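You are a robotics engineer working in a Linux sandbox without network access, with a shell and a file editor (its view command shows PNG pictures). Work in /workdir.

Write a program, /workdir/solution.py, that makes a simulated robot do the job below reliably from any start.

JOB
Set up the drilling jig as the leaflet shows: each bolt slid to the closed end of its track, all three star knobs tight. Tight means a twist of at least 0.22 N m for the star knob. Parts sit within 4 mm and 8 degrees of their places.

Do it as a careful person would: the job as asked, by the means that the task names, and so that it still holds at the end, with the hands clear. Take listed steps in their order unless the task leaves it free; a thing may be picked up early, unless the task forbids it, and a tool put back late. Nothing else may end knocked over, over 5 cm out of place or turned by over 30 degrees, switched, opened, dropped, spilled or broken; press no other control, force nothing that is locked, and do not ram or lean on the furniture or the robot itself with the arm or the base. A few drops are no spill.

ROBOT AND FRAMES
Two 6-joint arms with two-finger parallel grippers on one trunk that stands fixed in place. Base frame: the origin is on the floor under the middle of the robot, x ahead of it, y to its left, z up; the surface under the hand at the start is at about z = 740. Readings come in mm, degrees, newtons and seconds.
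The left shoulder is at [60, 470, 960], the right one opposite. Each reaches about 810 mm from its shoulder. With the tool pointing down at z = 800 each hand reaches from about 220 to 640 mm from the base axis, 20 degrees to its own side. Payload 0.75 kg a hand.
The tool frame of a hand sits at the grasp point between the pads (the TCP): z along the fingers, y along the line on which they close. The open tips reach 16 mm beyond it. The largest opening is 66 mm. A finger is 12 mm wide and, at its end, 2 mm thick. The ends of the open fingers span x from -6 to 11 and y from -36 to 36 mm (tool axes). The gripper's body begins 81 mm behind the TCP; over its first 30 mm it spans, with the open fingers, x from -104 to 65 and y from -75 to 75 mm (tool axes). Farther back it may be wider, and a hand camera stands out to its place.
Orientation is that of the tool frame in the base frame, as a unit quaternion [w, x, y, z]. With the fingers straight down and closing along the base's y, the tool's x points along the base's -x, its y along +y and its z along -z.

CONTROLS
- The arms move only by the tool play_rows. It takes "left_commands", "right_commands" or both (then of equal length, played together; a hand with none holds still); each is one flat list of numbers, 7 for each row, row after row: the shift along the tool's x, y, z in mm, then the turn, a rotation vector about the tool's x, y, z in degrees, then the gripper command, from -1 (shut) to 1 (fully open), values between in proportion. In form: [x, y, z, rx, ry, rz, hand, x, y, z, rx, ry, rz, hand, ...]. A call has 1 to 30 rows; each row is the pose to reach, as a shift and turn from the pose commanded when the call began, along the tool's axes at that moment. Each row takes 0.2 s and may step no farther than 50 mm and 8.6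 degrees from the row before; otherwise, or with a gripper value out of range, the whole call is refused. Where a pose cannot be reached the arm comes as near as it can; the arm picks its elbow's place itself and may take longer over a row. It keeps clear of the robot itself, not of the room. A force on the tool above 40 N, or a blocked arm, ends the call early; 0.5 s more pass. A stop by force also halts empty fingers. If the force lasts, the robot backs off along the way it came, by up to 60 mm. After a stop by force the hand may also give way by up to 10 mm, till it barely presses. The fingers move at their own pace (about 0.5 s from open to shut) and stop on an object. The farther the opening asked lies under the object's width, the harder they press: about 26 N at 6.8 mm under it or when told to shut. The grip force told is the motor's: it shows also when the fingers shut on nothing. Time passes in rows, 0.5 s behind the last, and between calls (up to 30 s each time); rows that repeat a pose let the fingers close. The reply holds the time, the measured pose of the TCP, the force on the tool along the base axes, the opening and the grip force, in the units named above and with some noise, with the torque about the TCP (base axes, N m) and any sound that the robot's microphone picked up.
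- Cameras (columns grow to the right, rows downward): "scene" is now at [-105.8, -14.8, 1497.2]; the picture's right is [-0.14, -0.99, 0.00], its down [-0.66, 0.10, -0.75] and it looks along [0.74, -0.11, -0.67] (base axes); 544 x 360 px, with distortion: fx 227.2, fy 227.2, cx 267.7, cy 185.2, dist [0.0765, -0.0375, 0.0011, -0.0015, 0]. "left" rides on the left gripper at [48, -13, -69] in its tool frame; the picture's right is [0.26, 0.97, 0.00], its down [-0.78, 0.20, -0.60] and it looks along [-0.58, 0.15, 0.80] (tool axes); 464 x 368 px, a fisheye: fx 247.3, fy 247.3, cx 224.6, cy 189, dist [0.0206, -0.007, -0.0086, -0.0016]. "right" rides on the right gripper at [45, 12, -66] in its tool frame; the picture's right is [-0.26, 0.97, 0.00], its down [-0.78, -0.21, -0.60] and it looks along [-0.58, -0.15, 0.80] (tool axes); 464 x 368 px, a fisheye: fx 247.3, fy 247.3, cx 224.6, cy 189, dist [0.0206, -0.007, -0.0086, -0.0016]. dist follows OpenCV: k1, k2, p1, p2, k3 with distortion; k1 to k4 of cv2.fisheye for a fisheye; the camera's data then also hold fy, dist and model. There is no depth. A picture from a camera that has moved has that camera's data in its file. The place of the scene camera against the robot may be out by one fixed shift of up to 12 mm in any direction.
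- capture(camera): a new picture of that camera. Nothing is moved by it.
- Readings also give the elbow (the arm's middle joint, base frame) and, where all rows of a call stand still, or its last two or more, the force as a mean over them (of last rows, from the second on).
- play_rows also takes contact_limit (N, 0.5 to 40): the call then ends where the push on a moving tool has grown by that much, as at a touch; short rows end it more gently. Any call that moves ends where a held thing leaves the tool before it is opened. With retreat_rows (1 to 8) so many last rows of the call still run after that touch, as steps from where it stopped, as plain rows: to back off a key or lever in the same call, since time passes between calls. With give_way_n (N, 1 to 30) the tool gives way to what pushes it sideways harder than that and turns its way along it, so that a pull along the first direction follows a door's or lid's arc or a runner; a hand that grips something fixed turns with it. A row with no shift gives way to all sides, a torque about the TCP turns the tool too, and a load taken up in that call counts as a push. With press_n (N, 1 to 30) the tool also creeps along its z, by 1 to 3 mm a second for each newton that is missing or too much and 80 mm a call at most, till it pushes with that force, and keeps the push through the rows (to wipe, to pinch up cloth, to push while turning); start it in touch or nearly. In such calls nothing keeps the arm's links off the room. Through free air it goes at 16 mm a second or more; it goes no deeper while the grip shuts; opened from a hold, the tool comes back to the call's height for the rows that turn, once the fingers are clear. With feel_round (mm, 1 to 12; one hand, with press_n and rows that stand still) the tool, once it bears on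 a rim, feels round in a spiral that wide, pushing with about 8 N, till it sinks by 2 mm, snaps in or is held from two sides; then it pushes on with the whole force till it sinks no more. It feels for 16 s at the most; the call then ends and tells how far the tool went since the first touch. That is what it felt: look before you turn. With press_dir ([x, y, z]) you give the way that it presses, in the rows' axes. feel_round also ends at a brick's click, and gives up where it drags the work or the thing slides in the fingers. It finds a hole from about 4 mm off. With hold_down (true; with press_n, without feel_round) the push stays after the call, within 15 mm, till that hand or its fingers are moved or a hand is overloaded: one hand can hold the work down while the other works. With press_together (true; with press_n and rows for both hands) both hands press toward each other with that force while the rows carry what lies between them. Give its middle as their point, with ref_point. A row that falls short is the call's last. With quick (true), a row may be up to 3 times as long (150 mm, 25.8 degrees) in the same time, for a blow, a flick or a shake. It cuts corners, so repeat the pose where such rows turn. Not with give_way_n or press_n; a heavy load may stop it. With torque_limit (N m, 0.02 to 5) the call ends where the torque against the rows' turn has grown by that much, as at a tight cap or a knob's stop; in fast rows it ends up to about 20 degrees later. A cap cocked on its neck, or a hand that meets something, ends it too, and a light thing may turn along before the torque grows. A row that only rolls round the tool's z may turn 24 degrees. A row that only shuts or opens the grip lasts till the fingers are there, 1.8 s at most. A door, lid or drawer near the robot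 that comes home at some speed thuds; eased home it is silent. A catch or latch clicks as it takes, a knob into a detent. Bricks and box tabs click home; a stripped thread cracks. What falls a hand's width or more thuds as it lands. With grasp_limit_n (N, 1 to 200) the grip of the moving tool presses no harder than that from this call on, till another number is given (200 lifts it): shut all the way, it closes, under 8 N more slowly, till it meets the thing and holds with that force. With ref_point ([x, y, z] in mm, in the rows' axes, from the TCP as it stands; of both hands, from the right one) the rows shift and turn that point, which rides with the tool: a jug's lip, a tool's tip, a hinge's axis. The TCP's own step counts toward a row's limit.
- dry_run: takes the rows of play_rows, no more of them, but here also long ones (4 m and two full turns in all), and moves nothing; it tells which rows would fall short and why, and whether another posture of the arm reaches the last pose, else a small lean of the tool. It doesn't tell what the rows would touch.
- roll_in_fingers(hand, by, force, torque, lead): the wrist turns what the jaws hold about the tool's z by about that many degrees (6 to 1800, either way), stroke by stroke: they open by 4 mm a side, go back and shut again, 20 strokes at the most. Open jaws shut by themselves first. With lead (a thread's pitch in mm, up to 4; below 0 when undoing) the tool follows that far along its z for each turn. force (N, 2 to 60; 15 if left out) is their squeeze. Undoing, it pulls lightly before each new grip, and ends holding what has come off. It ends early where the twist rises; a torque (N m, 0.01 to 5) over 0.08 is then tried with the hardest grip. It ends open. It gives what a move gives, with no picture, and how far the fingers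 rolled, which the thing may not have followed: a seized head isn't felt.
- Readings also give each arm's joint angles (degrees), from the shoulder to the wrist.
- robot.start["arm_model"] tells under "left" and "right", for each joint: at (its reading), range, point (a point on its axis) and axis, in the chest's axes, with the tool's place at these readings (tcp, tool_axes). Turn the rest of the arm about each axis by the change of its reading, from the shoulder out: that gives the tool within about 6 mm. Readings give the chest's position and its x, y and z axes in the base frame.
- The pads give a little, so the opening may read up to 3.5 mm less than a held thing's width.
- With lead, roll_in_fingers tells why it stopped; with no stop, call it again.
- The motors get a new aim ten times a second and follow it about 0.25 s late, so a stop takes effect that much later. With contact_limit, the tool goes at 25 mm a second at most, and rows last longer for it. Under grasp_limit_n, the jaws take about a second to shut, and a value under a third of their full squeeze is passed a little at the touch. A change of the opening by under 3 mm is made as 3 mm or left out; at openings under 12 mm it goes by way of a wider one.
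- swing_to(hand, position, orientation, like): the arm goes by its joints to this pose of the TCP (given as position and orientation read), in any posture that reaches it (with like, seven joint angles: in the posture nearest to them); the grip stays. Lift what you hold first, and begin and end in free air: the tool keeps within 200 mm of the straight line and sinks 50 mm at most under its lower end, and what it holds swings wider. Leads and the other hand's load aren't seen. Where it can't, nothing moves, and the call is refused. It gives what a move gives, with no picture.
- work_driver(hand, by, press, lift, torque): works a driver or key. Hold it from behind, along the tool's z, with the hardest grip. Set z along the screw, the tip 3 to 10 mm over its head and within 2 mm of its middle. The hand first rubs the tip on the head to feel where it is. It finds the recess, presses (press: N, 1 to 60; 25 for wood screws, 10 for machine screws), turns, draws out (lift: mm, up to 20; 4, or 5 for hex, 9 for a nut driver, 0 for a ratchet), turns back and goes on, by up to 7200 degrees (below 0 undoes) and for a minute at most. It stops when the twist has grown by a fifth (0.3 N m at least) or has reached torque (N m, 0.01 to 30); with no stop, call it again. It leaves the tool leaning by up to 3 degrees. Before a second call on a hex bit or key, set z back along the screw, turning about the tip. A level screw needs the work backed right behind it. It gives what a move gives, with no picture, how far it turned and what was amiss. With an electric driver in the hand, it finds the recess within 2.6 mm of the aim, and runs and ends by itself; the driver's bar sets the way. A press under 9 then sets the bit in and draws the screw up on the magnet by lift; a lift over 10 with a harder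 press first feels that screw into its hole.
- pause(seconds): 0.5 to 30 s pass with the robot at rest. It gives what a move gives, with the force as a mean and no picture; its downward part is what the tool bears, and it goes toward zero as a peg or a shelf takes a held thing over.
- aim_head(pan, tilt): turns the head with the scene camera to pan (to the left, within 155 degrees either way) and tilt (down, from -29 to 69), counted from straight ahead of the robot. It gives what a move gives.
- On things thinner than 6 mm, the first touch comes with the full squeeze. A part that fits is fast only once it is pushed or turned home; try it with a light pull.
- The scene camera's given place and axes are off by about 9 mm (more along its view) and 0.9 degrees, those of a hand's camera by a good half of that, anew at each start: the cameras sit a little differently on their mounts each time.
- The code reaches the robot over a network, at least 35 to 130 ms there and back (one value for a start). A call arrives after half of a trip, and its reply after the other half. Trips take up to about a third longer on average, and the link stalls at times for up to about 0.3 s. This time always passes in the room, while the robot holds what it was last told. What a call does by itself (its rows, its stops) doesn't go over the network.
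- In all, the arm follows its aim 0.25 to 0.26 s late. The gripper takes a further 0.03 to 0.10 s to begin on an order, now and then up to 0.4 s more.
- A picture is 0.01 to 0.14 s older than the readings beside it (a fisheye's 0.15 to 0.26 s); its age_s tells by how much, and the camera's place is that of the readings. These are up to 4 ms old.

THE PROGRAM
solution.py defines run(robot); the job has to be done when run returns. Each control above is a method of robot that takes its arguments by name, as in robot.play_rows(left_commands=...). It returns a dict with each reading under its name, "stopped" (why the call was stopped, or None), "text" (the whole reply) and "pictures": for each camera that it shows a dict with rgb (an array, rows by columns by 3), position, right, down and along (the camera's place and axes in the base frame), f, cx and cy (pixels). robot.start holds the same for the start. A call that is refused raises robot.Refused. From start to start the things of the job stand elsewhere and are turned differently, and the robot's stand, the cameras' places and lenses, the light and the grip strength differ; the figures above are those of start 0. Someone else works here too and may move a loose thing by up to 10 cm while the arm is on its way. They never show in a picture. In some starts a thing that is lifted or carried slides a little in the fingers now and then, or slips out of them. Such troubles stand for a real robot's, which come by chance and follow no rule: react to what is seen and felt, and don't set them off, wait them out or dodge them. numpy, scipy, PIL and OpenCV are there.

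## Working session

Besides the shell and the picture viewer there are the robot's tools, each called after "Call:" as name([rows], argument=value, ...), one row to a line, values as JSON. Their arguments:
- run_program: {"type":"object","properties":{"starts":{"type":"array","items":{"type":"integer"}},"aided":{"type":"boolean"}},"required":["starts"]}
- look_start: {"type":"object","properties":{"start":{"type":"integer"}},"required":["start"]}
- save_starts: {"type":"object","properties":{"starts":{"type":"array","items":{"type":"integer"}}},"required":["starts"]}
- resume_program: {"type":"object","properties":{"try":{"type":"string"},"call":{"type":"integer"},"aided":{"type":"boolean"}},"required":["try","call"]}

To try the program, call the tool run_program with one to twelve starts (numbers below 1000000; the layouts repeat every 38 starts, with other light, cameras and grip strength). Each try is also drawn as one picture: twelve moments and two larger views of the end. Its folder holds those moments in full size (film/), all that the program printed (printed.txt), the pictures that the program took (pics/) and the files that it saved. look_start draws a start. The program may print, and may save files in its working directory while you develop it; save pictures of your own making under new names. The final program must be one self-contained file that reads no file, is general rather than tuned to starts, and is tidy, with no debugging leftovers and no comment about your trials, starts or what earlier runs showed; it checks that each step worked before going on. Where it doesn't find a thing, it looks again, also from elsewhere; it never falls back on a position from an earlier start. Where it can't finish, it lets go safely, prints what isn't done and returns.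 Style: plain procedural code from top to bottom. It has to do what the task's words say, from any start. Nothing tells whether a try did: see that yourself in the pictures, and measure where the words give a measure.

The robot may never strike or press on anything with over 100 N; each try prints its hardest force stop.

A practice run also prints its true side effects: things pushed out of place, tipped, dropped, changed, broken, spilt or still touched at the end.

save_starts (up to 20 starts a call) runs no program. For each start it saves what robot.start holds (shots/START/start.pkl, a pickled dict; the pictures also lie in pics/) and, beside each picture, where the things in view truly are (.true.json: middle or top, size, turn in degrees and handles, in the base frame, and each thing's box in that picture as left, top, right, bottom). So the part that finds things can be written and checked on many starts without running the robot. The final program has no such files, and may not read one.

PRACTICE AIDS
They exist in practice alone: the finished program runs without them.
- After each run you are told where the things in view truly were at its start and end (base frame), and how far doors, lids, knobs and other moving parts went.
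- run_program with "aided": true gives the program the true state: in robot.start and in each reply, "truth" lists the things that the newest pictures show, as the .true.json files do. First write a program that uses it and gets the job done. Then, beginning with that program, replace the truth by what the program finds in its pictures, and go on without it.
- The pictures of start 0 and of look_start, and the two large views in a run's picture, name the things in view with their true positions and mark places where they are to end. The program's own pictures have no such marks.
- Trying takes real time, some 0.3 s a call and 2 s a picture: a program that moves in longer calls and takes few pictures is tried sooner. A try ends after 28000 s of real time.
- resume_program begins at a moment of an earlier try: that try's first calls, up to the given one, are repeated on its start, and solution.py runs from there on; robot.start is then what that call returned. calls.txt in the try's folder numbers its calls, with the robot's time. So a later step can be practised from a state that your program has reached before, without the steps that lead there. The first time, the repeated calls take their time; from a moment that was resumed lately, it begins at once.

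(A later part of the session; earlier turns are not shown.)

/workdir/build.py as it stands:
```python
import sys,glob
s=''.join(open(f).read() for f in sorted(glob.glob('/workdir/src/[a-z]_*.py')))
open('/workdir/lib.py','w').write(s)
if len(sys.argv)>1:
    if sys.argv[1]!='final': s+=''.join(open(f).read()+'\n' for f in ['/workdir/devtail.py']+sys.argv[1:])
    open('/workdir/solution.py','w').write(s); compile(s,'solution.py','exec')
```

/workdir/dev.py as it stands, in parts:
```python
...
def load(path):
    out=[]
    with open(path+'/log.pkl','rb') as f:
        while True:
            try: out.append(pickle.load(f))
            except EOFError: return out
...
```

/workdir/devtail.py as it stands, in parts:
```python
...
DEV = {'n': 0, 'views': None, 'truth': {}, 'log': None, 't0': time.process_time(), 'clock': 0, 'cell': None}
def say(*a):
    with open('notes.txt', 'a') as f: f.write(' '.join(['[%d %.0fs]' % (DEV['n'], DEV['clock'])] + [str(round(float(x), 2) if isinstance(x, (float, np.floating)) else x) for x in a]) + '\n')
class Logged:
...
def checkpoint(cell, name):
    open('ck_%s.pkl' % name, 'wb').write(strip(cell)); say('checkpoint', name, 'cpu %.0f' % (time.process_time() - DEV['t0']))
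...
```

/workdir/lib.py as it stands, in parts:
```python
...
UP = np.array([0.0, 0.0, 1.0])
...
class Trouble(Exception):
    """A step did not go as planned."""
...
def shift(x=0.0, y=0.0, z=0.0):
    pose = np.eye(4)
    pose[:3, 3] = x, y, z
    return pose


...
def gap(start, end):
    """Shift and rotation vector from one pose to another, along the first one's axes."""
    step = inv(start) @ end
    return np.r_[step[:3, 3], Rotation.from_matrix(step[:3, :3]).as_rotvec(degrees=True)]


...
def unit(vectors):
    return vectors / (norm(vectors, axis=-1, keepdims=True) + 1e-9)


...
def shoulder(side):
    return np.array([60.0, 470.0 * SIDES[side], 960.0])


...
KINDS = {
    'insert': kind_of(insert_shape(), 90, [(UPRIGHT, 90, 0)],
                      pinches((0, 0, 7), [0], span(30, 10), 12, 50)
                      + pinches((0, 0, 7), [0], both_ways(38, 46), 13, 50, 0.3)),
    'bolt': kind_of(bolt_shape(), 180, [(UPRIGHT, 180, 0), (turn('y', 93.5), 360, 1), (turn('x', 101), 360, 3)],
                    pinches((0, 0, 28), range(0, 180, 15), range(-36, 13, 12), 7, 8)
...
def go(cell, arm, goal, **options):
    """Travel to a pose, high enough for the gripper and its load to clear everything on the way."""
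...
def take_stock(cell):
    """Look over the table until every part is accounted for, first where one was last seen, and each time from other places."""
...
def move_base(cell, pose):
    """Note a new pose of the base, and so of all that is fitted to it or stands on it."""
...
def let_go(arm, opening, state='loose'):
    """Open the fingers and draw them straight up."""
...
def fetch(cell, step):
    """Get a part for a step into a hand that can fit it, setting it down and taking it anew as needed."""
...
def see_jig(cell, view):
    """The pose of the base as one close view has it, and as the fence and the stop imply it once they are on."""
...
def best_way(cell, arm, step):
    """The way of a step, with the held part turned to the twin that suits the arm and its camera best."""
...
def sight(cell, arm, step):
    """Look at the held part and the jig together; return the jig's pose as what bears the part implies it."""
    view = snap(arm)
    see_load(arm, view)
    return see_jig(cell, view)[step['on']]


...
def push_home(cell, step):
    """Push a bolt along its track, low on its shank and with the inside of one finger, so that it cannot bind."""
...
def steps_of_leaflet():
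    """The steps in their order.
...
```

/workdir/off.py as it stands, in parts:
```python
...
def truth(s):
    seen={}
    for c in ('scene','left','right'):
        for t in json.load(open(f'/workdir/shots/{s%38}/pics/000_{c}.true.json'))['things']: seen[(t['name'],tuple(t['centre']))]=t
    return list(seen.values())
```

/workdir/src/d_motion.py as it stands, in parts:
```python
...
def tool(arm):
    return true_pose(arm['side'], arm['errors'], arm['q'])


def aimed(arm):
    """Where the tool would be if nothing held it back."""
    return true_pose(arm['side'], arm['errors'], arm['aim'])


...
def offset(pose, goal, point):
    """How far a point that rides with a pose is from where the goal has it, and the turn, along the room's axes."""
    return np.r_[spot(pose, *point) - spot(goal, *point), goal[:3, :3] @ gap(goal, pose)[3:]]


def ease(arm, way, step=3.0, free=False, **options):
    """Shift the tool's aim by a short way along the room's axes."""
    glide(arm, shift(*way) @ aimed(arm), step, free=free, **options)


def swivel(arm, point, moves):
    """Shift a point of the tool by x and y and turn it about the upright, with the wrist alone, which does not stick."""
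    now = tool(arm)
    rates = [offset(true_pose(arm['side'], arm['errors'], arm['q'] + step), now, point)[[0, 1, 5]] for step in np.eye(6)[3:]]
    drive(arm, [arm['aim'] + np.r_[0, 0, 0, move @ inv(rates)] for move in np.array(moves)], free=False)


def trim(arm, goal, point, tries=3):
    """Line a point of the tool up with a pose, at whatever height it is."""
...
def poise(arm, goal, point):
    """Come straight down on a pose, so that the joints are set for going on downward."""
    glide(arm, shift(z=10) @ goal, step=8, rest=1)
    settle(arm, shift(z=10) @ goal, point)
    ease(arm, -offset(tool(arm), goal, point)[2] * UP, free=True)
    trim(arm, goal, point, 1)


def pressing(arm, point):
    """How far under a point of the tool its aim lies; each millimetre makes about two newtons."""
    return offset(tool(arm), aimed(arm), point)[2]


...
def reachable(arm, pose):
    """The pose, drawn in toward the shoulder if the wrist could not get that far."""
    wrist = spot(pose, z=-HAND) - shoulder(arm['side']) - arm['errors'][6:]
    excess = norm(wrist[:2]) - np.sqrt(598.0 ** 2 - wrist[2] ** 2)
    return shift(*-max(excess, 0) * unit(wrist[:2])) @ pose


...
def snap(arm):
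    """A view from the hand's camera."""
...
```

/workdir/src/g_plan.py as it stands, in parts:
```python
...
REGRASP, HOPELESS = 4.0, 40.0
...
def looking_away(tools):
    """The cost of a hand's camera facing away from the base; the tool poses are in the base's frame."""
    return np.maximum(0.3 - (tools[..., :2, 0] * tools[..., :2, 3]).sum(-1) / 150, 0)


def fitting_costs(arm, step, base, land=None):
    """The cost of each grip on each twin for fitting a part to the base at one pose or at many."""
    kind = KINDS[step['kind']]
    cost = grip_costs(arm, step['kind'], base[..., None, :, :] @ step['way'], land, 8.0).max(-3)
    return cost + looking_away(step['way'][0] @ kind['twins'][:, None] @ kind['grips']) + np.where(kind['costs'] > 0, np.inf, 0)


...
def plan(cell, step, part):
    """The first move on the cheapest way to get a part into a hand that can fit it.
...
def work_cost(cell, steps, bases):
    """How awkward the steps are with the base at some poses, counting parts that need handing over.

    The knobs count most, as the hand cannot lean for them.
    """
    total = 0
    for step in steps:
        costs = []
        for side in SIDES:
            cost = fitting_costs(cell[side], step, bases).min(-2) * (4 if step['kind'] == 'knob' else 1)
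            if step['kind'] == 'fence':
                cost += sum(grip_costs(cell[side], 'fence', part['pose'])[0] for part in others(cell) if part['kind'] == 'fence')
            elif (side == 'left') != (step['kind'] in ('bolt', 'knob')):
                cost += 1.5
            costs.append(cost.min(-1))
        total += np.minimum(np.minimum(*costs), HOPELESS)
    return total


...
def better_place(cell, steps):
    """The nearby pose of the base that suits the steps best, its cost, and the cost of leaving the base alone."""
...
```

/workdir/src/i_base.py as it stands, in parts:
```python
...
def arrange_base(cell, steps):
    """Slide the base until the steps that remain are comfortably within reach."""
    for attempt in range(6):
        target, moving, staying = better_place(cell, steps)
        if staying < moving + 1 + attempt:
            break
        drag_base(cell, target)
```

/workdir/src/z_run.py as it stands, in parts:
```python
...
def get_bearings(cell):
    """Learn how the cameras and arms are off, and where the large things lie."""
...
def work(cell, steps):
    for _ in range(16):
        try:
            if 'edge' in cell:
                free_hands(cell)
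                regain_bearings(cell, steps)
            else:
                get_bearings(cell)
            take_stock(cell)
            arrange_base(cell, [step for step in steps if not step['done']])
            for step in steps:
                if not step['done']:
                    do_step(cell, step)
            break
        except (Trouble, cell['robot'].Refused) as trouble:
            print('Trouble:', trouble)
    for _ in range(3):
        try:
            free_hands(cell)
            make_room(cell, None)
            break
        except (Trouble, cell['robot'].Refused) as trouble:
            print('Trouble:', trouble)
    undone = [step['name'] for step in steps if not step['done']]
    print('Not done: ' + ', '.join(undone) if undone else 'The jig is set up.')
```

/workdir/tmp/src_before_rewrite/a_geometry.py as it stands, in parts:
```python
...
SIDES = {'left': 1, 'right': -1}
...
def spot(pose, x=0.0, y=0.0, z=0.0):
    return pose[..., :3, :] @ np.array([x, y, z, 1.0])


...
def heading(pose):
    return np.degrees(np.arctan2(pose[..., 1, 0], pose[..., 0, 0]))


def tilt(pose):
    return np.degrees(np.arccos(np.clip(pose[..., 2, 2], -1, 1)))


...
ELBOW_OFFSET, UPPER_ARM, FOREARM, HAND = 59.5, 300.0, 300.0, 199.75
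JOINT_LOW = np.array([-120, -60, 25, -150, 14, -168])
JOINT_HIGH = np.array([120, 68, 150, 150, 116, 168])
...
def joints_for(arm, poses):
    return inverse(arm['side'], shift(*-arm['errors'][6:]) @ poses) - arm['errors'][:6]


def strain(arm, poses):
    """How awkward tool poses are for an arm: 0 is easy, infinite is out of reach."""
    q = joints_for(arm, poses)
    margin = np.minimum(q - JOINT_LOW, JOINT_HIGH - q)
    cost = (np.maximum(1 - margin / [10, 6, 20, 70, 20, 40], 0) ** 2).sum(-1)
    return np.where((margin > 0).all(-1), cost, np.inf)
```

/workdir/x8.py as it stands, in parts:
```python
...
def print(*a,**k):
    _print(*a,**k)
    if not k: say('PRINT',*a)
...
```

```bash
cd /workdir; ls tmp/cell*.pkl | wc -l; grep -l "cell%" t*.py x*.py; python - <<'EOF'
from off import *
for t in truth(4): print({k:v for k,v in t.items() if k not in('box',)})
c=pickle.load(open(sorted(glob.glob('tmp/cell*.pkl'))[0],'rb')); print(c.keys(), c['edge'], c['fixtures'])
EOF
```

```text
12
t14.py
{'name': 'jig base', 'centre': [547.0, 44.0, 753.0], 'size': [300.0, 200.0, 26.0], 'yaw': -8.0, 'tilt': 0, 'foot_top_z': [740.0, 766.0]}
{'name': 'backing insert', 'centre': [521.0, -382.0, 754.0], 'size': [50.0, 50.0, 11.0], 'yaw': 44.0, 'tilt': 0, 'foot_top_z': [749.0, 760.0]}
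{'name': 'jig fence', 'centre': [546.0, -216.0, 765.0], 'size': [300.0, 81.0, 32.0], 'yaw': -161.0, 'tilt': 6, 'foot_top_z': [740.0, 789.0]}
{'name': 'fence stop', 'centre': [394.0, -407.0, 755.0], 'size': [36.0, 45.0, 48.0], 'yaw': 120.0, 'tilt': 56, 'foot_top_z': [723.0, 788.0]}
{'name': 'track bolt', 'centre': [506.0, 220.0, 769.0], 'size': [12.0, 22.0, 40.0], 'yaw': -63.0, 'tilt': 0, 'foot_top_z': [749.0, 789.0]}
{'name': 'track bolt', 'centre': [565.0, 222.0, 769.0], 'size': [12.0, 22.0, 40.0], 'yaw': -90.0, 'tilt': 0, 'foot_top_z': [749.0, 789.0]}
{'name': 'track bolt', 'centre': [640.0, 222.0, 769.0], 'size': [12.0, 22.0, 40.0], 'yaw': -90.0, 'tilt': 0, 'foot_top_z': [749.0, 789.0]}
{'name': 'star knob', 'centre': [471.0, 270.0, 767.0], 'size': [39.0, 37.0, 37.0], 'yaw': 14.0, 'tilt': 0, 'foot_top_z': [749.0, 786.0]}
{'name': 'star knob', 'centre': [565.0, 298.0, 767.0], 'size': [39.0, 37.0, 37.0], 'yaw': 90.0, 'tilt': 0, 'foot_top_z': [749.0, 786.0]}
{'name': 'star knob', 'centre': [689.0, 339.0, 758.0], 'size': [39.0, 37.0, 37.0], 'yaw': -8.0, 'tilt': 0, 'foot_top_z': [740.0, 777.0]}
{'name': 'knob board', 'centre': [565.0, 260.0, 744.0], 'size': [140.0, 220.0, 9.0], 'yaw': -90.0, 'tilt': 0, 'foot_top_z': [740.0, 749.0]}
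dict_keys(['sightings', 'base_places', 'left', 'right', 'base', 'parts', 'fixtures', 'false leads', 'edge']) 291.0 {'knob board': array([[  0. ,   1. ,   0. , 514.9],
       [ -1. ,   0. ,   0. , 231.6],
       [  0. ,   0. ,   1. , 740. ],
       [  0. ,   0. ,   0. ,   1. ]]), 'fence board': array([[  -0. ,    1. ,    0. ,  505.4],
       [  -1. ,   -0. ,    0. , -368.5],
       [   0. ,    0. ,    1. ,  740. ],
       [   0. ,    0. ,    0. ,    1. ]]), 'leaflet': array([[  -0.1,    1. ,    0. ,  803. ],
       [  -1. ,   -0.1,    0. , -142.8],
       [   0. ,    0. ,    1. ,  740. ],
       [   0. ,    0. ,    0. ,    1. ]])}
```

```bash
cd /workdir; cp -r src tmp/src_028; python - <<'EOF'
import re
def sub(path, old, new):
    s=open(path).read(); assert s.count(old)==1,(path,old,s.count(old)); open(path,'w').write(s.replace(old,new))
sub('src/a_geometry.py','JOINT_LOW = np.array([-120, -60, 25, -150, 14, -168])','JOINT_LOW = np.array([-120, -60, 33, -150, 14, -168])')
sub('src/a_geometry.py','''    """How awkward tool poses are for an arm: 0 is easy, infinite is out of reach."""''','''    """How awkward tool poses are for an arm: 0 is easy, infinite is out of reach. A stretched elbow is worst."""''')
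sub('src/a_geometry.py','''    cost = (np.maximum(1 - margin / [10, 6, 20, 70, 20, 40], 0) ** 2).sum(-1)''','''    cost = np.maximum(1 - margin / [10, 6, 20, 70, 20, 40], 0) ** 2 @ [1, 1, 6, 1, 1, 1]''')
sub('src/d_motion.py','598.0 ** 2','595.0 ** 2')
sub('src/g_plan.py','''    return cost + looking_away(step['way'][0] @ kind['twins'][:, None] @ kind['grips']) + np.where(kind['costs'] > 0, np.inf, 0)''',
'''    cost += ((180 - tilt(kind['grips'])) / (12 if step['kind'] == 'bolt' else 35)) ** 2
    return cost + looking_away(step['way'][0] @ kind['twins'][:, None] @ kind['grips']) + np.where(kind['costs'] > 0, np.inf, 0)''')
sub('src/g_plan.py','''    The knobs count most, as the hand cannot lean for them.
    """
    total = 0
    for step in steps:
        costs = []
        for side in SIDES:
            cost = fitting_costs(cell[side], step, bases).min(-2) * (4 if step['kind'] == 'knob' else 1)''','''    The next step counts most, as the base can be moved again later.
    """
    total = 0
    for weight, step in zip(0.3 + 0.7 * 0.6 ** np.arange(len(steps)), steps):
        costs = []
        for side in SIDES:
            cost = fitting_costs(cell[side], step, bases).min(-2)''')
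sub('src/g_plan.py','''        total += np.minimum(np.minimum(*costs), HOPELESS)''','''        total += weight * np.minimum(np.minimum(*costs), HOPELESS if step is steps[0] else 12)''')
EOF
python build.py final; cat > t25.py <<'EOF'
from off import *
for r in sorted(glob.glob('tmp/cell*.pkl'))[int(sys.argv[1])::2]:
    cell=pickle.load(open(r,'rb')); steps=steps_of_leaflet(); t0=time.time(); o=''
    print(r[-6:-4],'edge',cell['edge'],spot(cell['base'])[:2],'%.0f'%heading(cell['base']))
    for i,s in enumerate(steps):
        for attempt in range(3):
            if i and work_cost(cell,[s],cell['base'])<3: break
            B,c,st=better_place(cell,steps[i:])
            if st<c+1+attempt: break
            move_base(cell,B); o+=' >[%d %d %d]'%(*spot(B)[:2],heading(B))
        B=cell['base']; seq=''
        m=min((plan(cell,s,p) for p in cell['parts'] if p['kind']==s['kind'] and p['state']=='loose'),key=lambda m:m['cost']); p=m['part']; c=m['cost']
        for k in range(5):
            seq+=m['arm']['side'][0]
            if m['stage'] is None: break
            p['pose']=m['stage']; m=plan(cell,s,p)
        K=KINDS[s['kind']]; g=K['grips'][m['grip']]; T=B@s['way']@K['twins'][:,None]@g
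        e=joints_for(m['arm'],T)[...,2].min(1).max()
        p['pose']=B@s['way'][-1]; p['state']='fitted'; o+=' %s:%s %.0f/%.0f'%(s['kind'][:2],seq,180-tilt(g),e)
    print('   ',o,'%.0fs'%(time.time()-t0),flush=True)
EOF
(python t25.py 0 > tmp/o0 2>&1 &  python t25.py 1 > tmp/o1 2>&1; wait); cat tmp/o0 tmp/o1
```

```text
38 edge 291.0 [534.1 -28.2] 88
     >[406 -8 87] in:r 20/62 bo:lr 0/53 bo:l 12/52 fe:r 0/57 kn:lr 0/94 kn:l 0/87 bo:l 12/48 st:r 9/57 kn:lr 0/67 4s
50 edge 300.0 [479.8 -72.7] -28
     >[400 -72 -57] in:r 0/89 bo:l 0/61 bo:lr 0/52 fe:r 0/62 kn:l 0/62 kn:lr 0/48 bo:lr 0/59 st:r 18/84 kn:llrr 0/53 6s
58 edge 294.0 [527.9  38.5] 4
     >[364 58 44] in:rl 0/62 bo:lr 0/65 bo:l 12/49 fe:r 10/41 kn:l 0/87 kn:lll 0/96 bo:l 0/81 st:r 18/52 kn:lll 0/77 7s
61 edge 339.0 [516.6 -37.9] -175
     >[409 -97 -175] in:r 0/71 bo:lr 24/45 bo:lr 12/74 fe:r 0/78 kn:lrr 0/57 kn:lrr 0/108 bo:lr 12/70 st:r 50/103 kn:lrr 0/65 8s
64 edge 300.0 [468.9 -48.9] -93
     >[400 -68 -73] in:r 0/88 bo:l 0/53 bo:lr 0/65 fe:r 0/60 kn:l 0/50 kn:lr 0/62 bo:lr 0/52 st:r 45/98 kn:llr 0/47 4s
70 edge 288.0 [476.2  81.4] 58
     >[358 61 87] in:rl 0/75 bo:lr 12/54 bo:l 0/76 fe:r 10/45 kn:l 0/56 kn:l 0/111 bo:l 0/71 st:rl 50/107 kn:l 0/67 4s
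41 edge 252.0 [421.   74.3] 84
     >[367 74 83] in:rl 0/74 bo:lr 12/53 bo:l 0/71 fe:r 20/55 kn:l 0/63 kn:l 0/111 bo:ll 0/74 st:rl 9/56 kn:l 0/70 5s
52 edge 297.0 [470.   8.] 89
     >[397 -11 88] in:r 20/59 bo:lr 0/50 bo:l 12/58 fe:r 0/55 kn:lr 0/92 kn:l 0/90 bo:ll 12/53 st:r 9/54 kn:lrr 0/65 5s
60 edge 243.0 [456.1  58.6] -168
     >[313 78 -167] in:r 20/53 bo:l 0/53 bo:l 0/79 fe:r 10/51 kn:l 0/49 kn:l 0/76 bo:l 0/79 st:rl 18/100 kn:lll 0/76 6s
62 edge 300.0 [502.7  24.2] -109
     >[415 24 -99] in:r 10/63 bo:l 0/54 bo:lr 0/57 fe:r 20/56 kn:l 0/50 kn:lrr 0/53 >[385 44 -149] bo:lll 0/53 st:rl 9/71 kn:lll 0/48 6s
69 edge 291.0 [488.8  37.8] -92
     >[406 17 -92] in:r 0/59 bo:l 0/64 bo:lr 0/57 fe:r 20/57 kn:l 0/59 kn:lrr 0/53 bo:llr 24/53 st:rrll 40/91 kn:lll 0/53 5s
73 edge 357.0 [571.9  80.6] 3
     >[427 120 3] in:rl 10/74 bo:l 0/68 bo:l 24/49 >[427 20 43] fe:r 10/38 kn:l 0/69 kn:lll 0/74 bo:ll 0/53 st:r 45/54 kn:lll 0/51 7s
```

```bash
cd /workdir; python - <<'EOF'
def sub(path, old, new):
    s=open(path).read(); assert s.count(old)==1,(path,old,s.count(old)); open(path,'w').write(s.replace(old,new))
sub('src/i_base.py','''    """Slide the base until the steps that remain are comfortably within reach."""
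    for attempt in range(6):
''','''    """Slide the base until the steps that remain, and above all the next one, are comfortably within reach."""
    for attempt in range(6):
        if steps[0]['kind'] != 'insert' and work_cost(cell, steps[:1], cell['base']) < 3:
            break
''')
sub('src/z_run.py','''            arrange_base(cell, [step for step in steps if not step['done']])
            for step in steps:
                if not step['done']:
''','''            for k, step in enumerate(steps):
                if not step['done']:
                    arrange_base(cell, steps[k:])
''')
sub('src/d_motion.py','''def pressing(arm, point):''','''def lower(arm, goal, point, height):
    """Come down to a height over the goal in ever shorter steps, so as not to pass it."""
    for _ in range(8):
        over = offset(tool(arm), goal, point)[2] - height
        if over > 0.4:
            ease(arm, -min(0.3 + 0.55 * over, 3) * UP)


def pressing(arm, point):''')
EOF
cat > x9.py <<'EOF'
_print=print
def print(*a,**k): say('PRINT',*a)
rng=np.random.default_rng()
def trial_enter(cell, arm, step):
    mouth = best_way(cell, arm, step)[0]
    def at(depth, height=0):
        return jig @ shift(*depth * step['toward'] + height * UP) @ mouth @ arm['grip']
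    def where(pose=None):
        off=offset(tool(arm) if pose is None else pose, at(0), point)[:3]
        return np.array([off@np.cross(along,UP), off@along, off[2]])
    jig = cell['base']
    go(cell, arm, at(-8, 22), rest=2)
    jig = sight(cell, arm, step)
    hs=list(rng.permutation([-1.5,-0.5,0.5,1.5,2.5,3.5,4.5]))+[1.5,3,0,1.5]
    for k,height in enumerate(hs):
        along = jig[:3, :3] @ step['toward']
        poise(arm, at(-4, height + 5), spot(inv(arm['grip'])))
        jig = sight(cell, arm, step); point = spot(inv(arm['grip']))
        log=[where()]
        trim(arm, at(-1), point)
        lower(arm, at(0), point, height)
        trim(arm, at(-1), point, 1)
        log.append(where())
        swivel(arm, point, [np.r_[along[:2]*d,0] for d in (3,5.5,7.5)])
        log.append(where())
        for _ in range(9):
            if where()[1]>5.2 or where()[2]<-2.5: break
            ease(arm, -0.9*UP); log.append(where())
        ease(arm, (17 - where(aimed(arm))[1]) * along - 0.5*UP, rest=2)
        view = snap(arm); before=cell['base']
        jig = see_jig(cell, view)[step['on']]
        end=where(view['tool']); ok=end[1]>11 and abs(end[2])<3.5
        out=unit((spot(tool(arm))-shoulder(arm['side']))*[1,1,0])
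        say('TRIAL',json.dumps({'h':float(height),'ok':bool(ok),'log':np.round(log,1).tolist(),'end':end.round(1).tolist(),'pushed':round(float(norm(gap(before,cell['base'])[:2])),1),
           'lean':round(float(180-tilt(tool(arm)))),'leanfw':round(float(np.degrees(tool(arm)[:3,2]@along))),'out':round(float(out@along),1),'elbow':round(float(arm['q'][2])),'side':arm['side'],'step':step['name']}))
        if ok and k>=6:
            step['part'] = arm['load']
            let_go(arm, 24, 'fitted')
            step['part']['pose'] = cell['base'] @ shift(*end[1] * step['toward']) @ mouth
            return
        ease(arm, -(8+where(aimed(arm))[1]) * along, step=4)
    raise Trouble('no entry')
def work(cell,steps):
    cell['steps']=steps
    try:
        get_bearings(cell); take_stock(cell); arrange_base(cell,steps); checkpoint(cell,'%d'%DEV['n'])
        for k in (1,2):
            step=steps[k]; say('STEP',step['name'])
            arrange_base(cell,steps[k:])
            trial_enter(cell,fetch(cell,step),step)
            try: push_home(cell,step)
            except Trouble as t: say('TROUBLE',t)
    except Exception: say('CRASH',traceback.format_exc())
    say('cpu',time.process_time()-DEV['t0'])
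_run=run
def run(robot): _run(Logged(robot))
EOF
python build.py x9.py
```

```text
(no output)
```

Call:
run_program(starts=[1,4,5,6,8,9,10,11,15,16], aided=true)

```text
start 1: the program ran to its end; ended at 52 s after 22 calls; force stops 0; side effects: none; picture: runs/029_start1/film.png
truly, at the start (base frame, mm): jig base middle [555.0, 80.0, 753.0], turned -90.0 degrees; backing insert middle [445.0, -380.0, 745.0], turned 4.0 degrees; jig fence middle [500.0, -169.0, 765.0], turned 180.0 degrees; fence stop middle [516.0, -296.0, 760.0], turned 159.0 degrees; track bolt middle [411.0, 339.0, 769.0], turned -32.0 degrees; track bolt middle [456.0, 385.0, 769.0], turned 44.0 degrees; track bolt middle [590.0, 322.0, 769.0], turned -90.0 degrees; star knob middle [442.0, 292.0, 767.0], turned 83.0 degrees; star knob middle [515.0, 398.0, 767.0], turned 90.0 degrees; star knob middle [574.0, 396.0, 767.0], turned 67.0 degrees; knob board middle [515.0, 360.0, 744.0], turned -90.0 degrees
truly, at the end (base frame, mm): jig base middle [468.0, 110.0, 753.0], turned -88.0 degrees; backing insert middle [445.0, -380.0, 745.0], turned 4.0 degrees; jig fence middle [500.0, -169.0, 765.0], turned 180.0 degrees; fence stop middle [516.0, -296.0, 760.0], turned 159.0 degrees; track bolt middle [411.0, 339.0, 769.0], turned -32.0 degrees; track bolt middle [456.0, 385.0, 769.0], turned 44.0 degrees; track bolt middle [590.0, 322.0, 769.0], turned -90.0 degrees; star knob middle [442.0, 292.0, 767.0], turned 83.0 degrees; star knob middle [515.0, 398.0, 767.0], turned 90.0 degrees; star knob middle [574.0, 396.0, 767.0], turned 67.0 degrees; knob board middle [515.0, 360.0, 744.0], turned -90.0 degrees; leaflet middle [817.0, 155.0, 873.0], turned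 -87.0 degrees; fence board middle [500.0, -220.0, 761.0], turned -90.0 degrees

start 4: the program ran to its end; ended at 611 s after 479 calls; force stops 0; side effects: jig bolt1 is still touched; picture: runs/029_start4/film.png
truly, at the start (base frame, mm): jig base middle [547.0, 44.0, 753.0], turned -8.0 degrees; backing insert middle [521.0, -382.0, 754.0], turned 44.0 degrees; jig fence middle [546.0, -216.0, 765.0], turned -161.0 degrees; fence stop middle [394.0, -407.0, 755.0], turned 120.0 degrees; track bolt middle [506.0, 220.0, 769.0], turned -63.0 degrees; track bolt middle [565.0, 222.0, 769.0], turned -90.0 degrees; track bolt middle [640.0, 222.0, 769.0], turned -90.0 degrees; star knob middle [471.0, 270.0, 767.0], turned 14.0 degrees; star knob middle [565.0, 298.0, 767.0], turned 90.0 degrees; star knob middle [689.0, 339.0, 758.0], turned -8.0 degrees; knob board middle [565.0, 260.0, 744.0], turned -90.0 degrees
truly, at the end (base frame, mm): jig base middle [432.0, 3.0, 753.0], turned -65.0 degrees; backing insert middle [521.0, -382.0, 754.0], turned 44.0 degrees; jig fence middle [546.0, -216.0, 765.0], turned -161.0 degrees; fence stop middle [394.0, -407.0, 755.0], turned 120.0 degrees; track bolt middle [449.0, 120.0, 778.0], turned -65.0 degrees; track bolt middle [360.0, -130.0, 780.0], turned -74.0 degrees; track bolt middle [640.0, 222.0, 769.0], turned -90.0 degrees; star knob middle [471.0, 270.0, 767.0], turned 14.0 degrees; star knob middle [565.0, 298.0, 767.0], turned 90.0 degrees; star knob middle [689.0, 339.0, 758.0], turned -8.0 degrees; fence board middle [550.0, -320.0, 761.0], turned -90.0 degrees; knob board middle [565.0, 260.0, 744.0], turned -90.0 degrees

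start 5: the program ran to its end; ended at 348 s after 282 calls; force stops 0; side effects: jig bolt0 is still touched; picture: runs/029_start5/film.png
truly, at the start (base frame, mm): jig base middle [514.0, 125.0, 753.0], turned -177.0 degrees; jig fence middle [491.0, -170.0, 765.0], turned 179.0 degrees; fence stop middle [480.0, -272.0, 760.0], turned 99.0 degrees; track bolt middle [440.0, 323.0, 769.0], turned -90.0 degrees; track bolt middle [515.0, 323.0, 769.0], turned -90.0 degrees; star knob middle [439.0, 368.0, 767.0], turned 41.0 degrees; star knob middle [525.0, 271.0, 758.0], turned -10.0 degrees; star knob middle [590.0, 398.0, 767.0], turned 90.0 degrees; knob board middle [515.0, 360.0, 744.0], turned -90.0 degrees; fence board middle [490.0, -220.0, 761.0], turned -91.0 degrees
truly, at the end (base frame, mm): jig base middle [399.0, 106.0, 752.0], turned -170.0 degrees; backing insert middle [506.0, -381.0, 745.0], turned -83.0 degrees; jig fence middle [491.0, -170.0, 765.0], turned 179.0 degrees; fence stop middle [480.0, -272.0, 760.0], turned 99.0 degrees; track bolt middle [470.0, 245.0, 769.0], turned -171.0 degrees; track bolt middle [513.0, 326.0, 769.0], turned -91.0 degrees; star knob middle [438.0, 374.0, 767.0], turned 40.0 degrees; star knob middle [472.0, 289.0, 760.0], turned -49.0 degrees; star knob middle [590.0, 400.0, 767.0], turned 88.0 degrees; knob board middle [514.0, 364.0, 744.0], turned -91.0 degrees; fence board middle [490.0, -220.0, 761.0], turned -91.0 degrees; leaflet middle [818.0, 13.0, 873.0], turned -84.0 degrees

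start 6: the program ran to its end; ended at 426 s after 328 calls; force stops 0; side effects: jig bolt2 is still touched; picture: runs/029_start6/film.png
truly, at the start (base frame, mm): jig base middle [474.0, 27.0, 753.0], turned 50.0 degrees; backing insert middle [583.0, -403.0, 750.0], turned -46.0 degrees; jig fence middle [500.0, -219.0, 765.0], turned -180.0 degrees; fence stop middle [497.0, -319.0, 760.0], turned -128.0 degrees; track bolt middle [436.0, 296.0, 769.0], turned -113.0 degrees; track bolt middle [515.0, 273.0, 769.0], turned -90.0 degrees; track bolt middle [567.0, 270.0, 769.0], turned 50.0 degrees; star knob middle [455.0, 345.0, 767.0], turned 114.0 degrees; star knob middle [515.0, 348.0, 767.0], turned 90.0 degrees; star knob middle [620.0, 374.0, 767.0], turned 106.0 degrees; knob board middle [515.0, 310.0, 744.0], turned -90.0 degrees; fence board middle [500.0, -270.0, 761.0], turned -90.0 degrees
truly, at the end (base frame, mm): jig base middle [398.0, 24.0, 753.0], turned 65.0 degrees; backing insert middle [583.0, -403.0, 750.0], turned -46.0 degrees; jig fence middle [500.0, -219.0, 765.0], turned -180.0 degrees; fence stop middle [497.0, -319.0, 760.0], turned -128.0 degrees; track bolt middle [436.0, 296.0, 769.0], turned -113.0 degrees; track bolt middle [515.0, 273.0, 769.0], turned -90.0 degrees; track bolt middle [461.0, -115.0, 778.0], turned -107.0 degrees; star knob middle [455.0, 345.0, 767.0], turned 114.0 degrees; star knob middle [515.0, 348.0, 767.0], turned 90.0 degrees; star knob middle [620.0, 374.0, 767.0], turned 106.0 degrees; fence board middle [500.0, -270.0, 761.0], turned -90.0 degrees; knob board middle [515.0, 310.0, 744.0], turned -90.0 degrees; leaflet middle [809.0, 28.0, 873.0], turned -86.0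 degrees

start 8: the program ran to its end; ended at 470 s after 380 calls; force stops 0; side effects: none; picture: runs/029_start8/film.png
truly, at the start (base frame, mm): jig base middle [555.0, 72.0, 753.0], turned -176.0 degrees; backing insert middle [554.0, -410.0, 745.0], turned -126.0 degrees; jig fence middle [550.0, -219.0, 765.0], turned -180.0 degrees; fence stop middle [435.0, -377.0, 756.0], turned -23.0 degrees; track bolt middle [496.0, 241.0, 769.0], turned -102.0 degrees; track bolt middle [565.0, 273.0, 769.0], turned -90.0 degrees; track bolt middle [640.0, 273.0, 769.0], turned -90.0 degrees; star knob middle [461.0, 337.0, 767.0], turned -26.0 degrees; star knob middle [560.0, 334.0, 767.0], turned -86.0 degrees; star knob middle [636.0, 331.0, 767.0], turned -87.0 degrees; knob board middle [565.0, 310.0, 744.0], turned -90.0 degrees; fence board middle [550.0, -270.0, 761.0], turned -90.0 degrees
truly, at the end (base frame, mm): jig base middle [379.0, 105.0, 752.0], turned -96.0 degrees; backing insert middle [554.0, -410.0, 745.0], turned -126.0 degrees; jig fence middle [550.0, -219.0, 765.0], turned -180.0 degrees; fence stop middle [435.0, -377.0, 756.0], turned -23.0 degrees; track bolt middle [456.0, 198.0, 779.0], turned -96.0 degrees; track bolt middle [436.0, -2.0, 778.0], turned 84.0 degrees; star knob middle [463.0, 346.0, 767.0], turned -28.0 degrees; star knob middle [562.0, 339.0, 767.0], turned -88.0 degrees; fence board middle [550.0, -270.0, 761.0], turned -90.0 degrees; knob board middle [566.0, 315.0, 744.0], turned -92.0 degrees; leaflet middle [874.0, 40.0, 873.0], turned -78.0 degrees

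start 9: the program ran to its end; ended at 393 s after 301 calls; force stops 0; side effects: jig bolt1 is still touched; picture: runs/029_start9/film.png
truly, at the start (base frame, mm): jig base middle [452.0, -85.0, 753.0], turned -92.0 degrees; backing insert middle [481.0, -478.0, 753.0], turned -117.0 degrees; jig fence middle [504.0, -320.0, 765.0], turned 176.0 degrees; fence stop middle [604.0, -464.0, 756.0], turned -3.0 degrees; track bolt middle [393.0, 235.0, 760.0], turned -92.0 degrees; track bolt middle [523.0, 192.0, 769.0], turned -180.0 degrees; track bolt middle [594.0, 170.0, 769.0], turned -94.0 degrees; star knob middle [449.0, 220.0, 767.0], turned -172.0 degrees; star knob middle [523.0, 249.0, 767.0], turned 86.0 degrees; star knob middle [598.0, 244.0, 767.0], turned 86.0 degrees; knob board middle [521.0, 212.0, 744.0], turned -94.0 degrees; fence board middle [501.0, -370.0, 761.0], turned -94.0 degrees
truly, at the end (base frame, mm): jig base middle [422.0, -37.0, 753.0], turned -92.0 degrees; backing insert middle [481.0, -478.0, 753.0], turned -117.0 degrees; jig fence middle [504.0, -320.0, 765.0], turned 176.0 degrees; fence stop middle [604.0, -464.0, 756.0], turned -3.0 degrees; track bolt middle [393.0, 235.0, 760.0], turned -92.0 degrees; track bolt middle [294.0, 66.0, 775.0], turned -94.0 degrees; track bolt middle [594.0, 170.0, 769.0], turned -94.0 degrees; star knob middle [448.0, 220.0, 767.0], turned -172.0 degrees; star knob middle [523.0, 249.0, 767.0], turned 86.0 degrees; star knob middle [598.0, 244.0, 767.0], turned 86.0 degrees; knob board middle [521.0, 212.0, 744.0], turned -94.0 degrees; fence board middle [501.0, -370.0, 761.0], turned -94.0 degrees

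start 10: the program ran to its end; ended at 214 s after 105 calls; force stops 0; side effects: jig bolt1 is still touched; picture: runs/029_start10/film.png
truly, at the start (base frame, mm): jig base middle [511.0, -37.0, 753.0], turned 180.0 degrees; backing insert middle [392.0, -376.0, 753.0], turned 70.0 degrees; jig fence middle [500.0, -219.0, 765.0], turned -180.0 degrees; fence stop middle [600.0, -407.0, 751.0], turned -41.0 degrees; track bolt middle [455.0, 264.0, 769.0], turned 14.0 degrees; track bolt middle [515.0, 273.0, 769.0], turned -90.0 degrees; track bolt middle [590.0, 289.0, 769.0], turned 68.0 degrees; star knob middle [391.0, 369.0, 758.0], turned -1.0 degrees; star knob middle [512.0, 358.0, 767.0], turned -142.0 degrees; star knob middle [590.0, 363.0, 767.0], turned -4.0 degrees; knob board middle [515.0, 310.0, 744.0], turned -90.0 degrees; fence board middle [500.0, -270.0, 761.0], turned -90.0 degrees
truly, at the end (base frame, mm): jig base middle [384.0, 53.0, 753.0], turned -125.0 degrees; backing insert middle [392.0, -376.0, 753.0], turned 70.0 degrees; jig fence middle [500.0, -219.0, 765.0], turned -180.0 degrees; fence stop middle [600.0, -407.0, 751.0], turned -41.0 degrees; track bolt middle [455.0, 264.0, 769.0], turned 14.0 degrees; track bolt middle [343.0, 200.0, 781.0], turned -122.0 degrees; track bolt middle [590.0, 289.0, 769.0], turned 68.0 degrees; star knob middle [391.0, 369.0, 758.0], turned -1.0 degrees; star knob middle [590.0, 363.0, 767.0], turned -4.0 degrees; knob board middle [515.0, 310.0, 744.0], turned -90.0 degrees; fence board middle [500.0, -270.0, 761.0], turned -90.0 degrees

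start 11: the program ran to its end; ended at 298 s after 158 calls; force stops 1, the hardest at 40 N; side effects: jig bolt0 is still touched; picture: runs/029_start11/film.png
truly, at the start (base frame, mm): jig base middle [485.0, -57.0, 753.0], turned 124.0 degrees; backing insert middle [429.0, -480.0, 754.0], turned -166.0 degrees; jig fence middle [510.0, -308.0, 765.0], turned -178.0 degrees; fence stop middle [508.0, -443.0, 760.0], turned 60.0 degrees; track bolt middle [392.0, 184.0, 760.0], turned -13.0 degrees; track bolt middle [515.0, 173.0, 769.0], turned -90.0 degrees; track bolt middle [590.0, 173.0, 769.0], turned -90.0 degrees; star knob middle [447.0, 218.0, 767.0], turned 125.0 degrees; star knob middle [521.0, 268.0, 767.0], turned 37.0 degrees; star knob middle [590.0, 248.0, 767.0], turned 90.0 degrees; fence board middle [488.0, -370.0, 761.0], turned -84.0 degrees; leaflet middle [809.0, -82.0, 873.0], turned -92.0 degrees
truly, at the end (base frame, mm): jig base middle [409.0, -70.0, 753.0], turned 129.0 degrees; backing insert middle [429.0, -480.0, 754.0], turned -166.0 degrees; jig fence middle [510.0, -308.0, 765.0], turned -178.0 degrees; track bolt middle [571.0, -68.0, 809.0], turned 129.0 degrees; track bolt middle [515.0, 173.0, 769.0], turned -90.0 degrees; track bolt middle [590.0, 173.0, 769.0], turned -90.0 degrees; star knob middle [447.0, 218.0, 767.0], turned 125.0 degrees; star knob middle [521.0, 268.0, 767.0], turned 37.0 degrees; star knob middle [590.0, 248.0, 767.0], turned 90.0 degrees; leaflet middle [809.0, -82.0, 873.0], turned -92.0 degrees; knob board middle [515.0, 210.0, 744.0], turned -90.0 degrees; fence board middle [488.0, -370.0, 761.0], turned -84.0 degrees

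start 15: the program ran to its end; ended at 372 s after 284 calls; force stops 0; side effects: jig bolt2 is still touched; picture: runs/029_start15/film.png
truly, at the start (base frame, mm): jig base middle [442.0, 193.0, 753.0], turned 172.0 degrees; backing insert middle [321.0, -210.0, 754.0], turned -68.0 degrees; jig fence middle [450.0, -119.0, 765.0], turned -180.0 degrees; fence stop middle [476.0, -312.0, 751.0], turned -68.0 degrees; track bolt middle [385.0, 340.0, 769.0], turned -142.0 degrees; track bolt middle [465.0, 397.0, 769.0], turned 67.0 degrees; track bolt middle [544.0, 371.0, 769.0], turned -88.0 degrees; star knob middle [345.0, 452.0, 758.0], turned 21.0 degrees; star knob middle [408.0, 424.0, 767.0], turned -94.0 degrees; star knob middle [570.0, 466.0, 767.0], turned 70.0 degrees; fence board middle [450.0, -170.0, 761.0], turned -90.0 degrees; knob board middle [467.0, 406.0, 744.0], turned -88.0 degrees
truly, at the end (base frame, mm): jig base middle [380.0, 102.0, 753.0], turned -168.0 degrees; backing insert middle [321.0, -210.0, 754.0], turned -68.0 degrees; jig fence middle [450.0, -119.0, 765.0], turned -180.0 degrees; fence stop middle [476.0, -312.0, 751.0], turned -68.0 degrees; track bolt middle [385.0, 340.0, 769.0], turned -142.0 degrees; track bolt middle [465.0, 397.0, 769.0], turned 67.0 degrees; track bolt middle [450.0, 243.0, 785.0], turned -165.0 degrees; star knob middle [345.0, 452.0, 758.0], turned 21.0 degrees; star knob middle [408.0, 424.0, 767.0], turned -94.0 degrees; knob board middle [467.0, 406.0, 744.0], turned -88.0 degrees; leaflet middle [790.0, 91.0, 873.0], turned -106.0 degrees; fence board middle [450.0, -170.0, 761.0], turned -90.0 degrees; plywood spacer middle [99.0, -853.0, 931.0], turned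 92.0 degrees

start 16: the program ran to its end; ended at 286 s after 196 calls; force stops 0; side effects: jig bolt0 is still touched; picture: runs/029_start16/film.png
truly, at the start (base frame, mm): jig base middle [514.0, 26.0, 753.0], turned -54.0 degrees; backing insert middle [407.0, -426.0, 745.0], turned 135.0 degrees; jig fence middle [529.0, -229.0, 765.0], turned 6.0 degrees; fence stop middle [519.0, -406.0, 751.0], turned -32.0 degrees; track bolt middle [409.0, 307.0, 769.0], turned 70.0 degrees; track bolt middle [515.0, 273.0, 769.0], turned -90.0 degrees; track bolt middle [600.0, 296.0, 769.0], turned -107.0 degrees; star knob middle [418.0, 394.0, 758.0], turned -98.0 degrees; star knob middle [486.0, 329.0, 767.0], turned -54.0 degrees; star knob middle [590.0, 348.0, 767.0], turned 90.0 degrees; knob board middle [515.0, 310.0, 744.0], turned -90.0 degrees; fence board middle [500.0, -270.0, 761.0], turned -90.0 degrees
truly, at the end (base frame, mm): jig base middle [386.0, 1.0, 770.0], turned -71.0 degrees; backing insert middle [407.0, -426.0, 745.0], turned 135.0 degrees; jig fence middle [529.0, -229.0, 765.0], turned 6.0 degrees; fence stop middle [519.0, -406.0, 751.0], turned -32.0 degrees; track bolt middle [266.0, 65.0, 813.0], turned -71.0 degrees; track bolt middle [600.0, 296.0, 769.0], turned -107.0 degrees; star knob middle [418.0, 394.0, 758.0], turned -98.0 degrees; star knob middle [590.0, 348.0, 767.0], turned 90.0 degrees; fence board middle [500.0, -270.0, 761.0], turned -90.0 degrees; knob board middle [515.0, 310.0, 744.0], turned -90.0 degrees
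```

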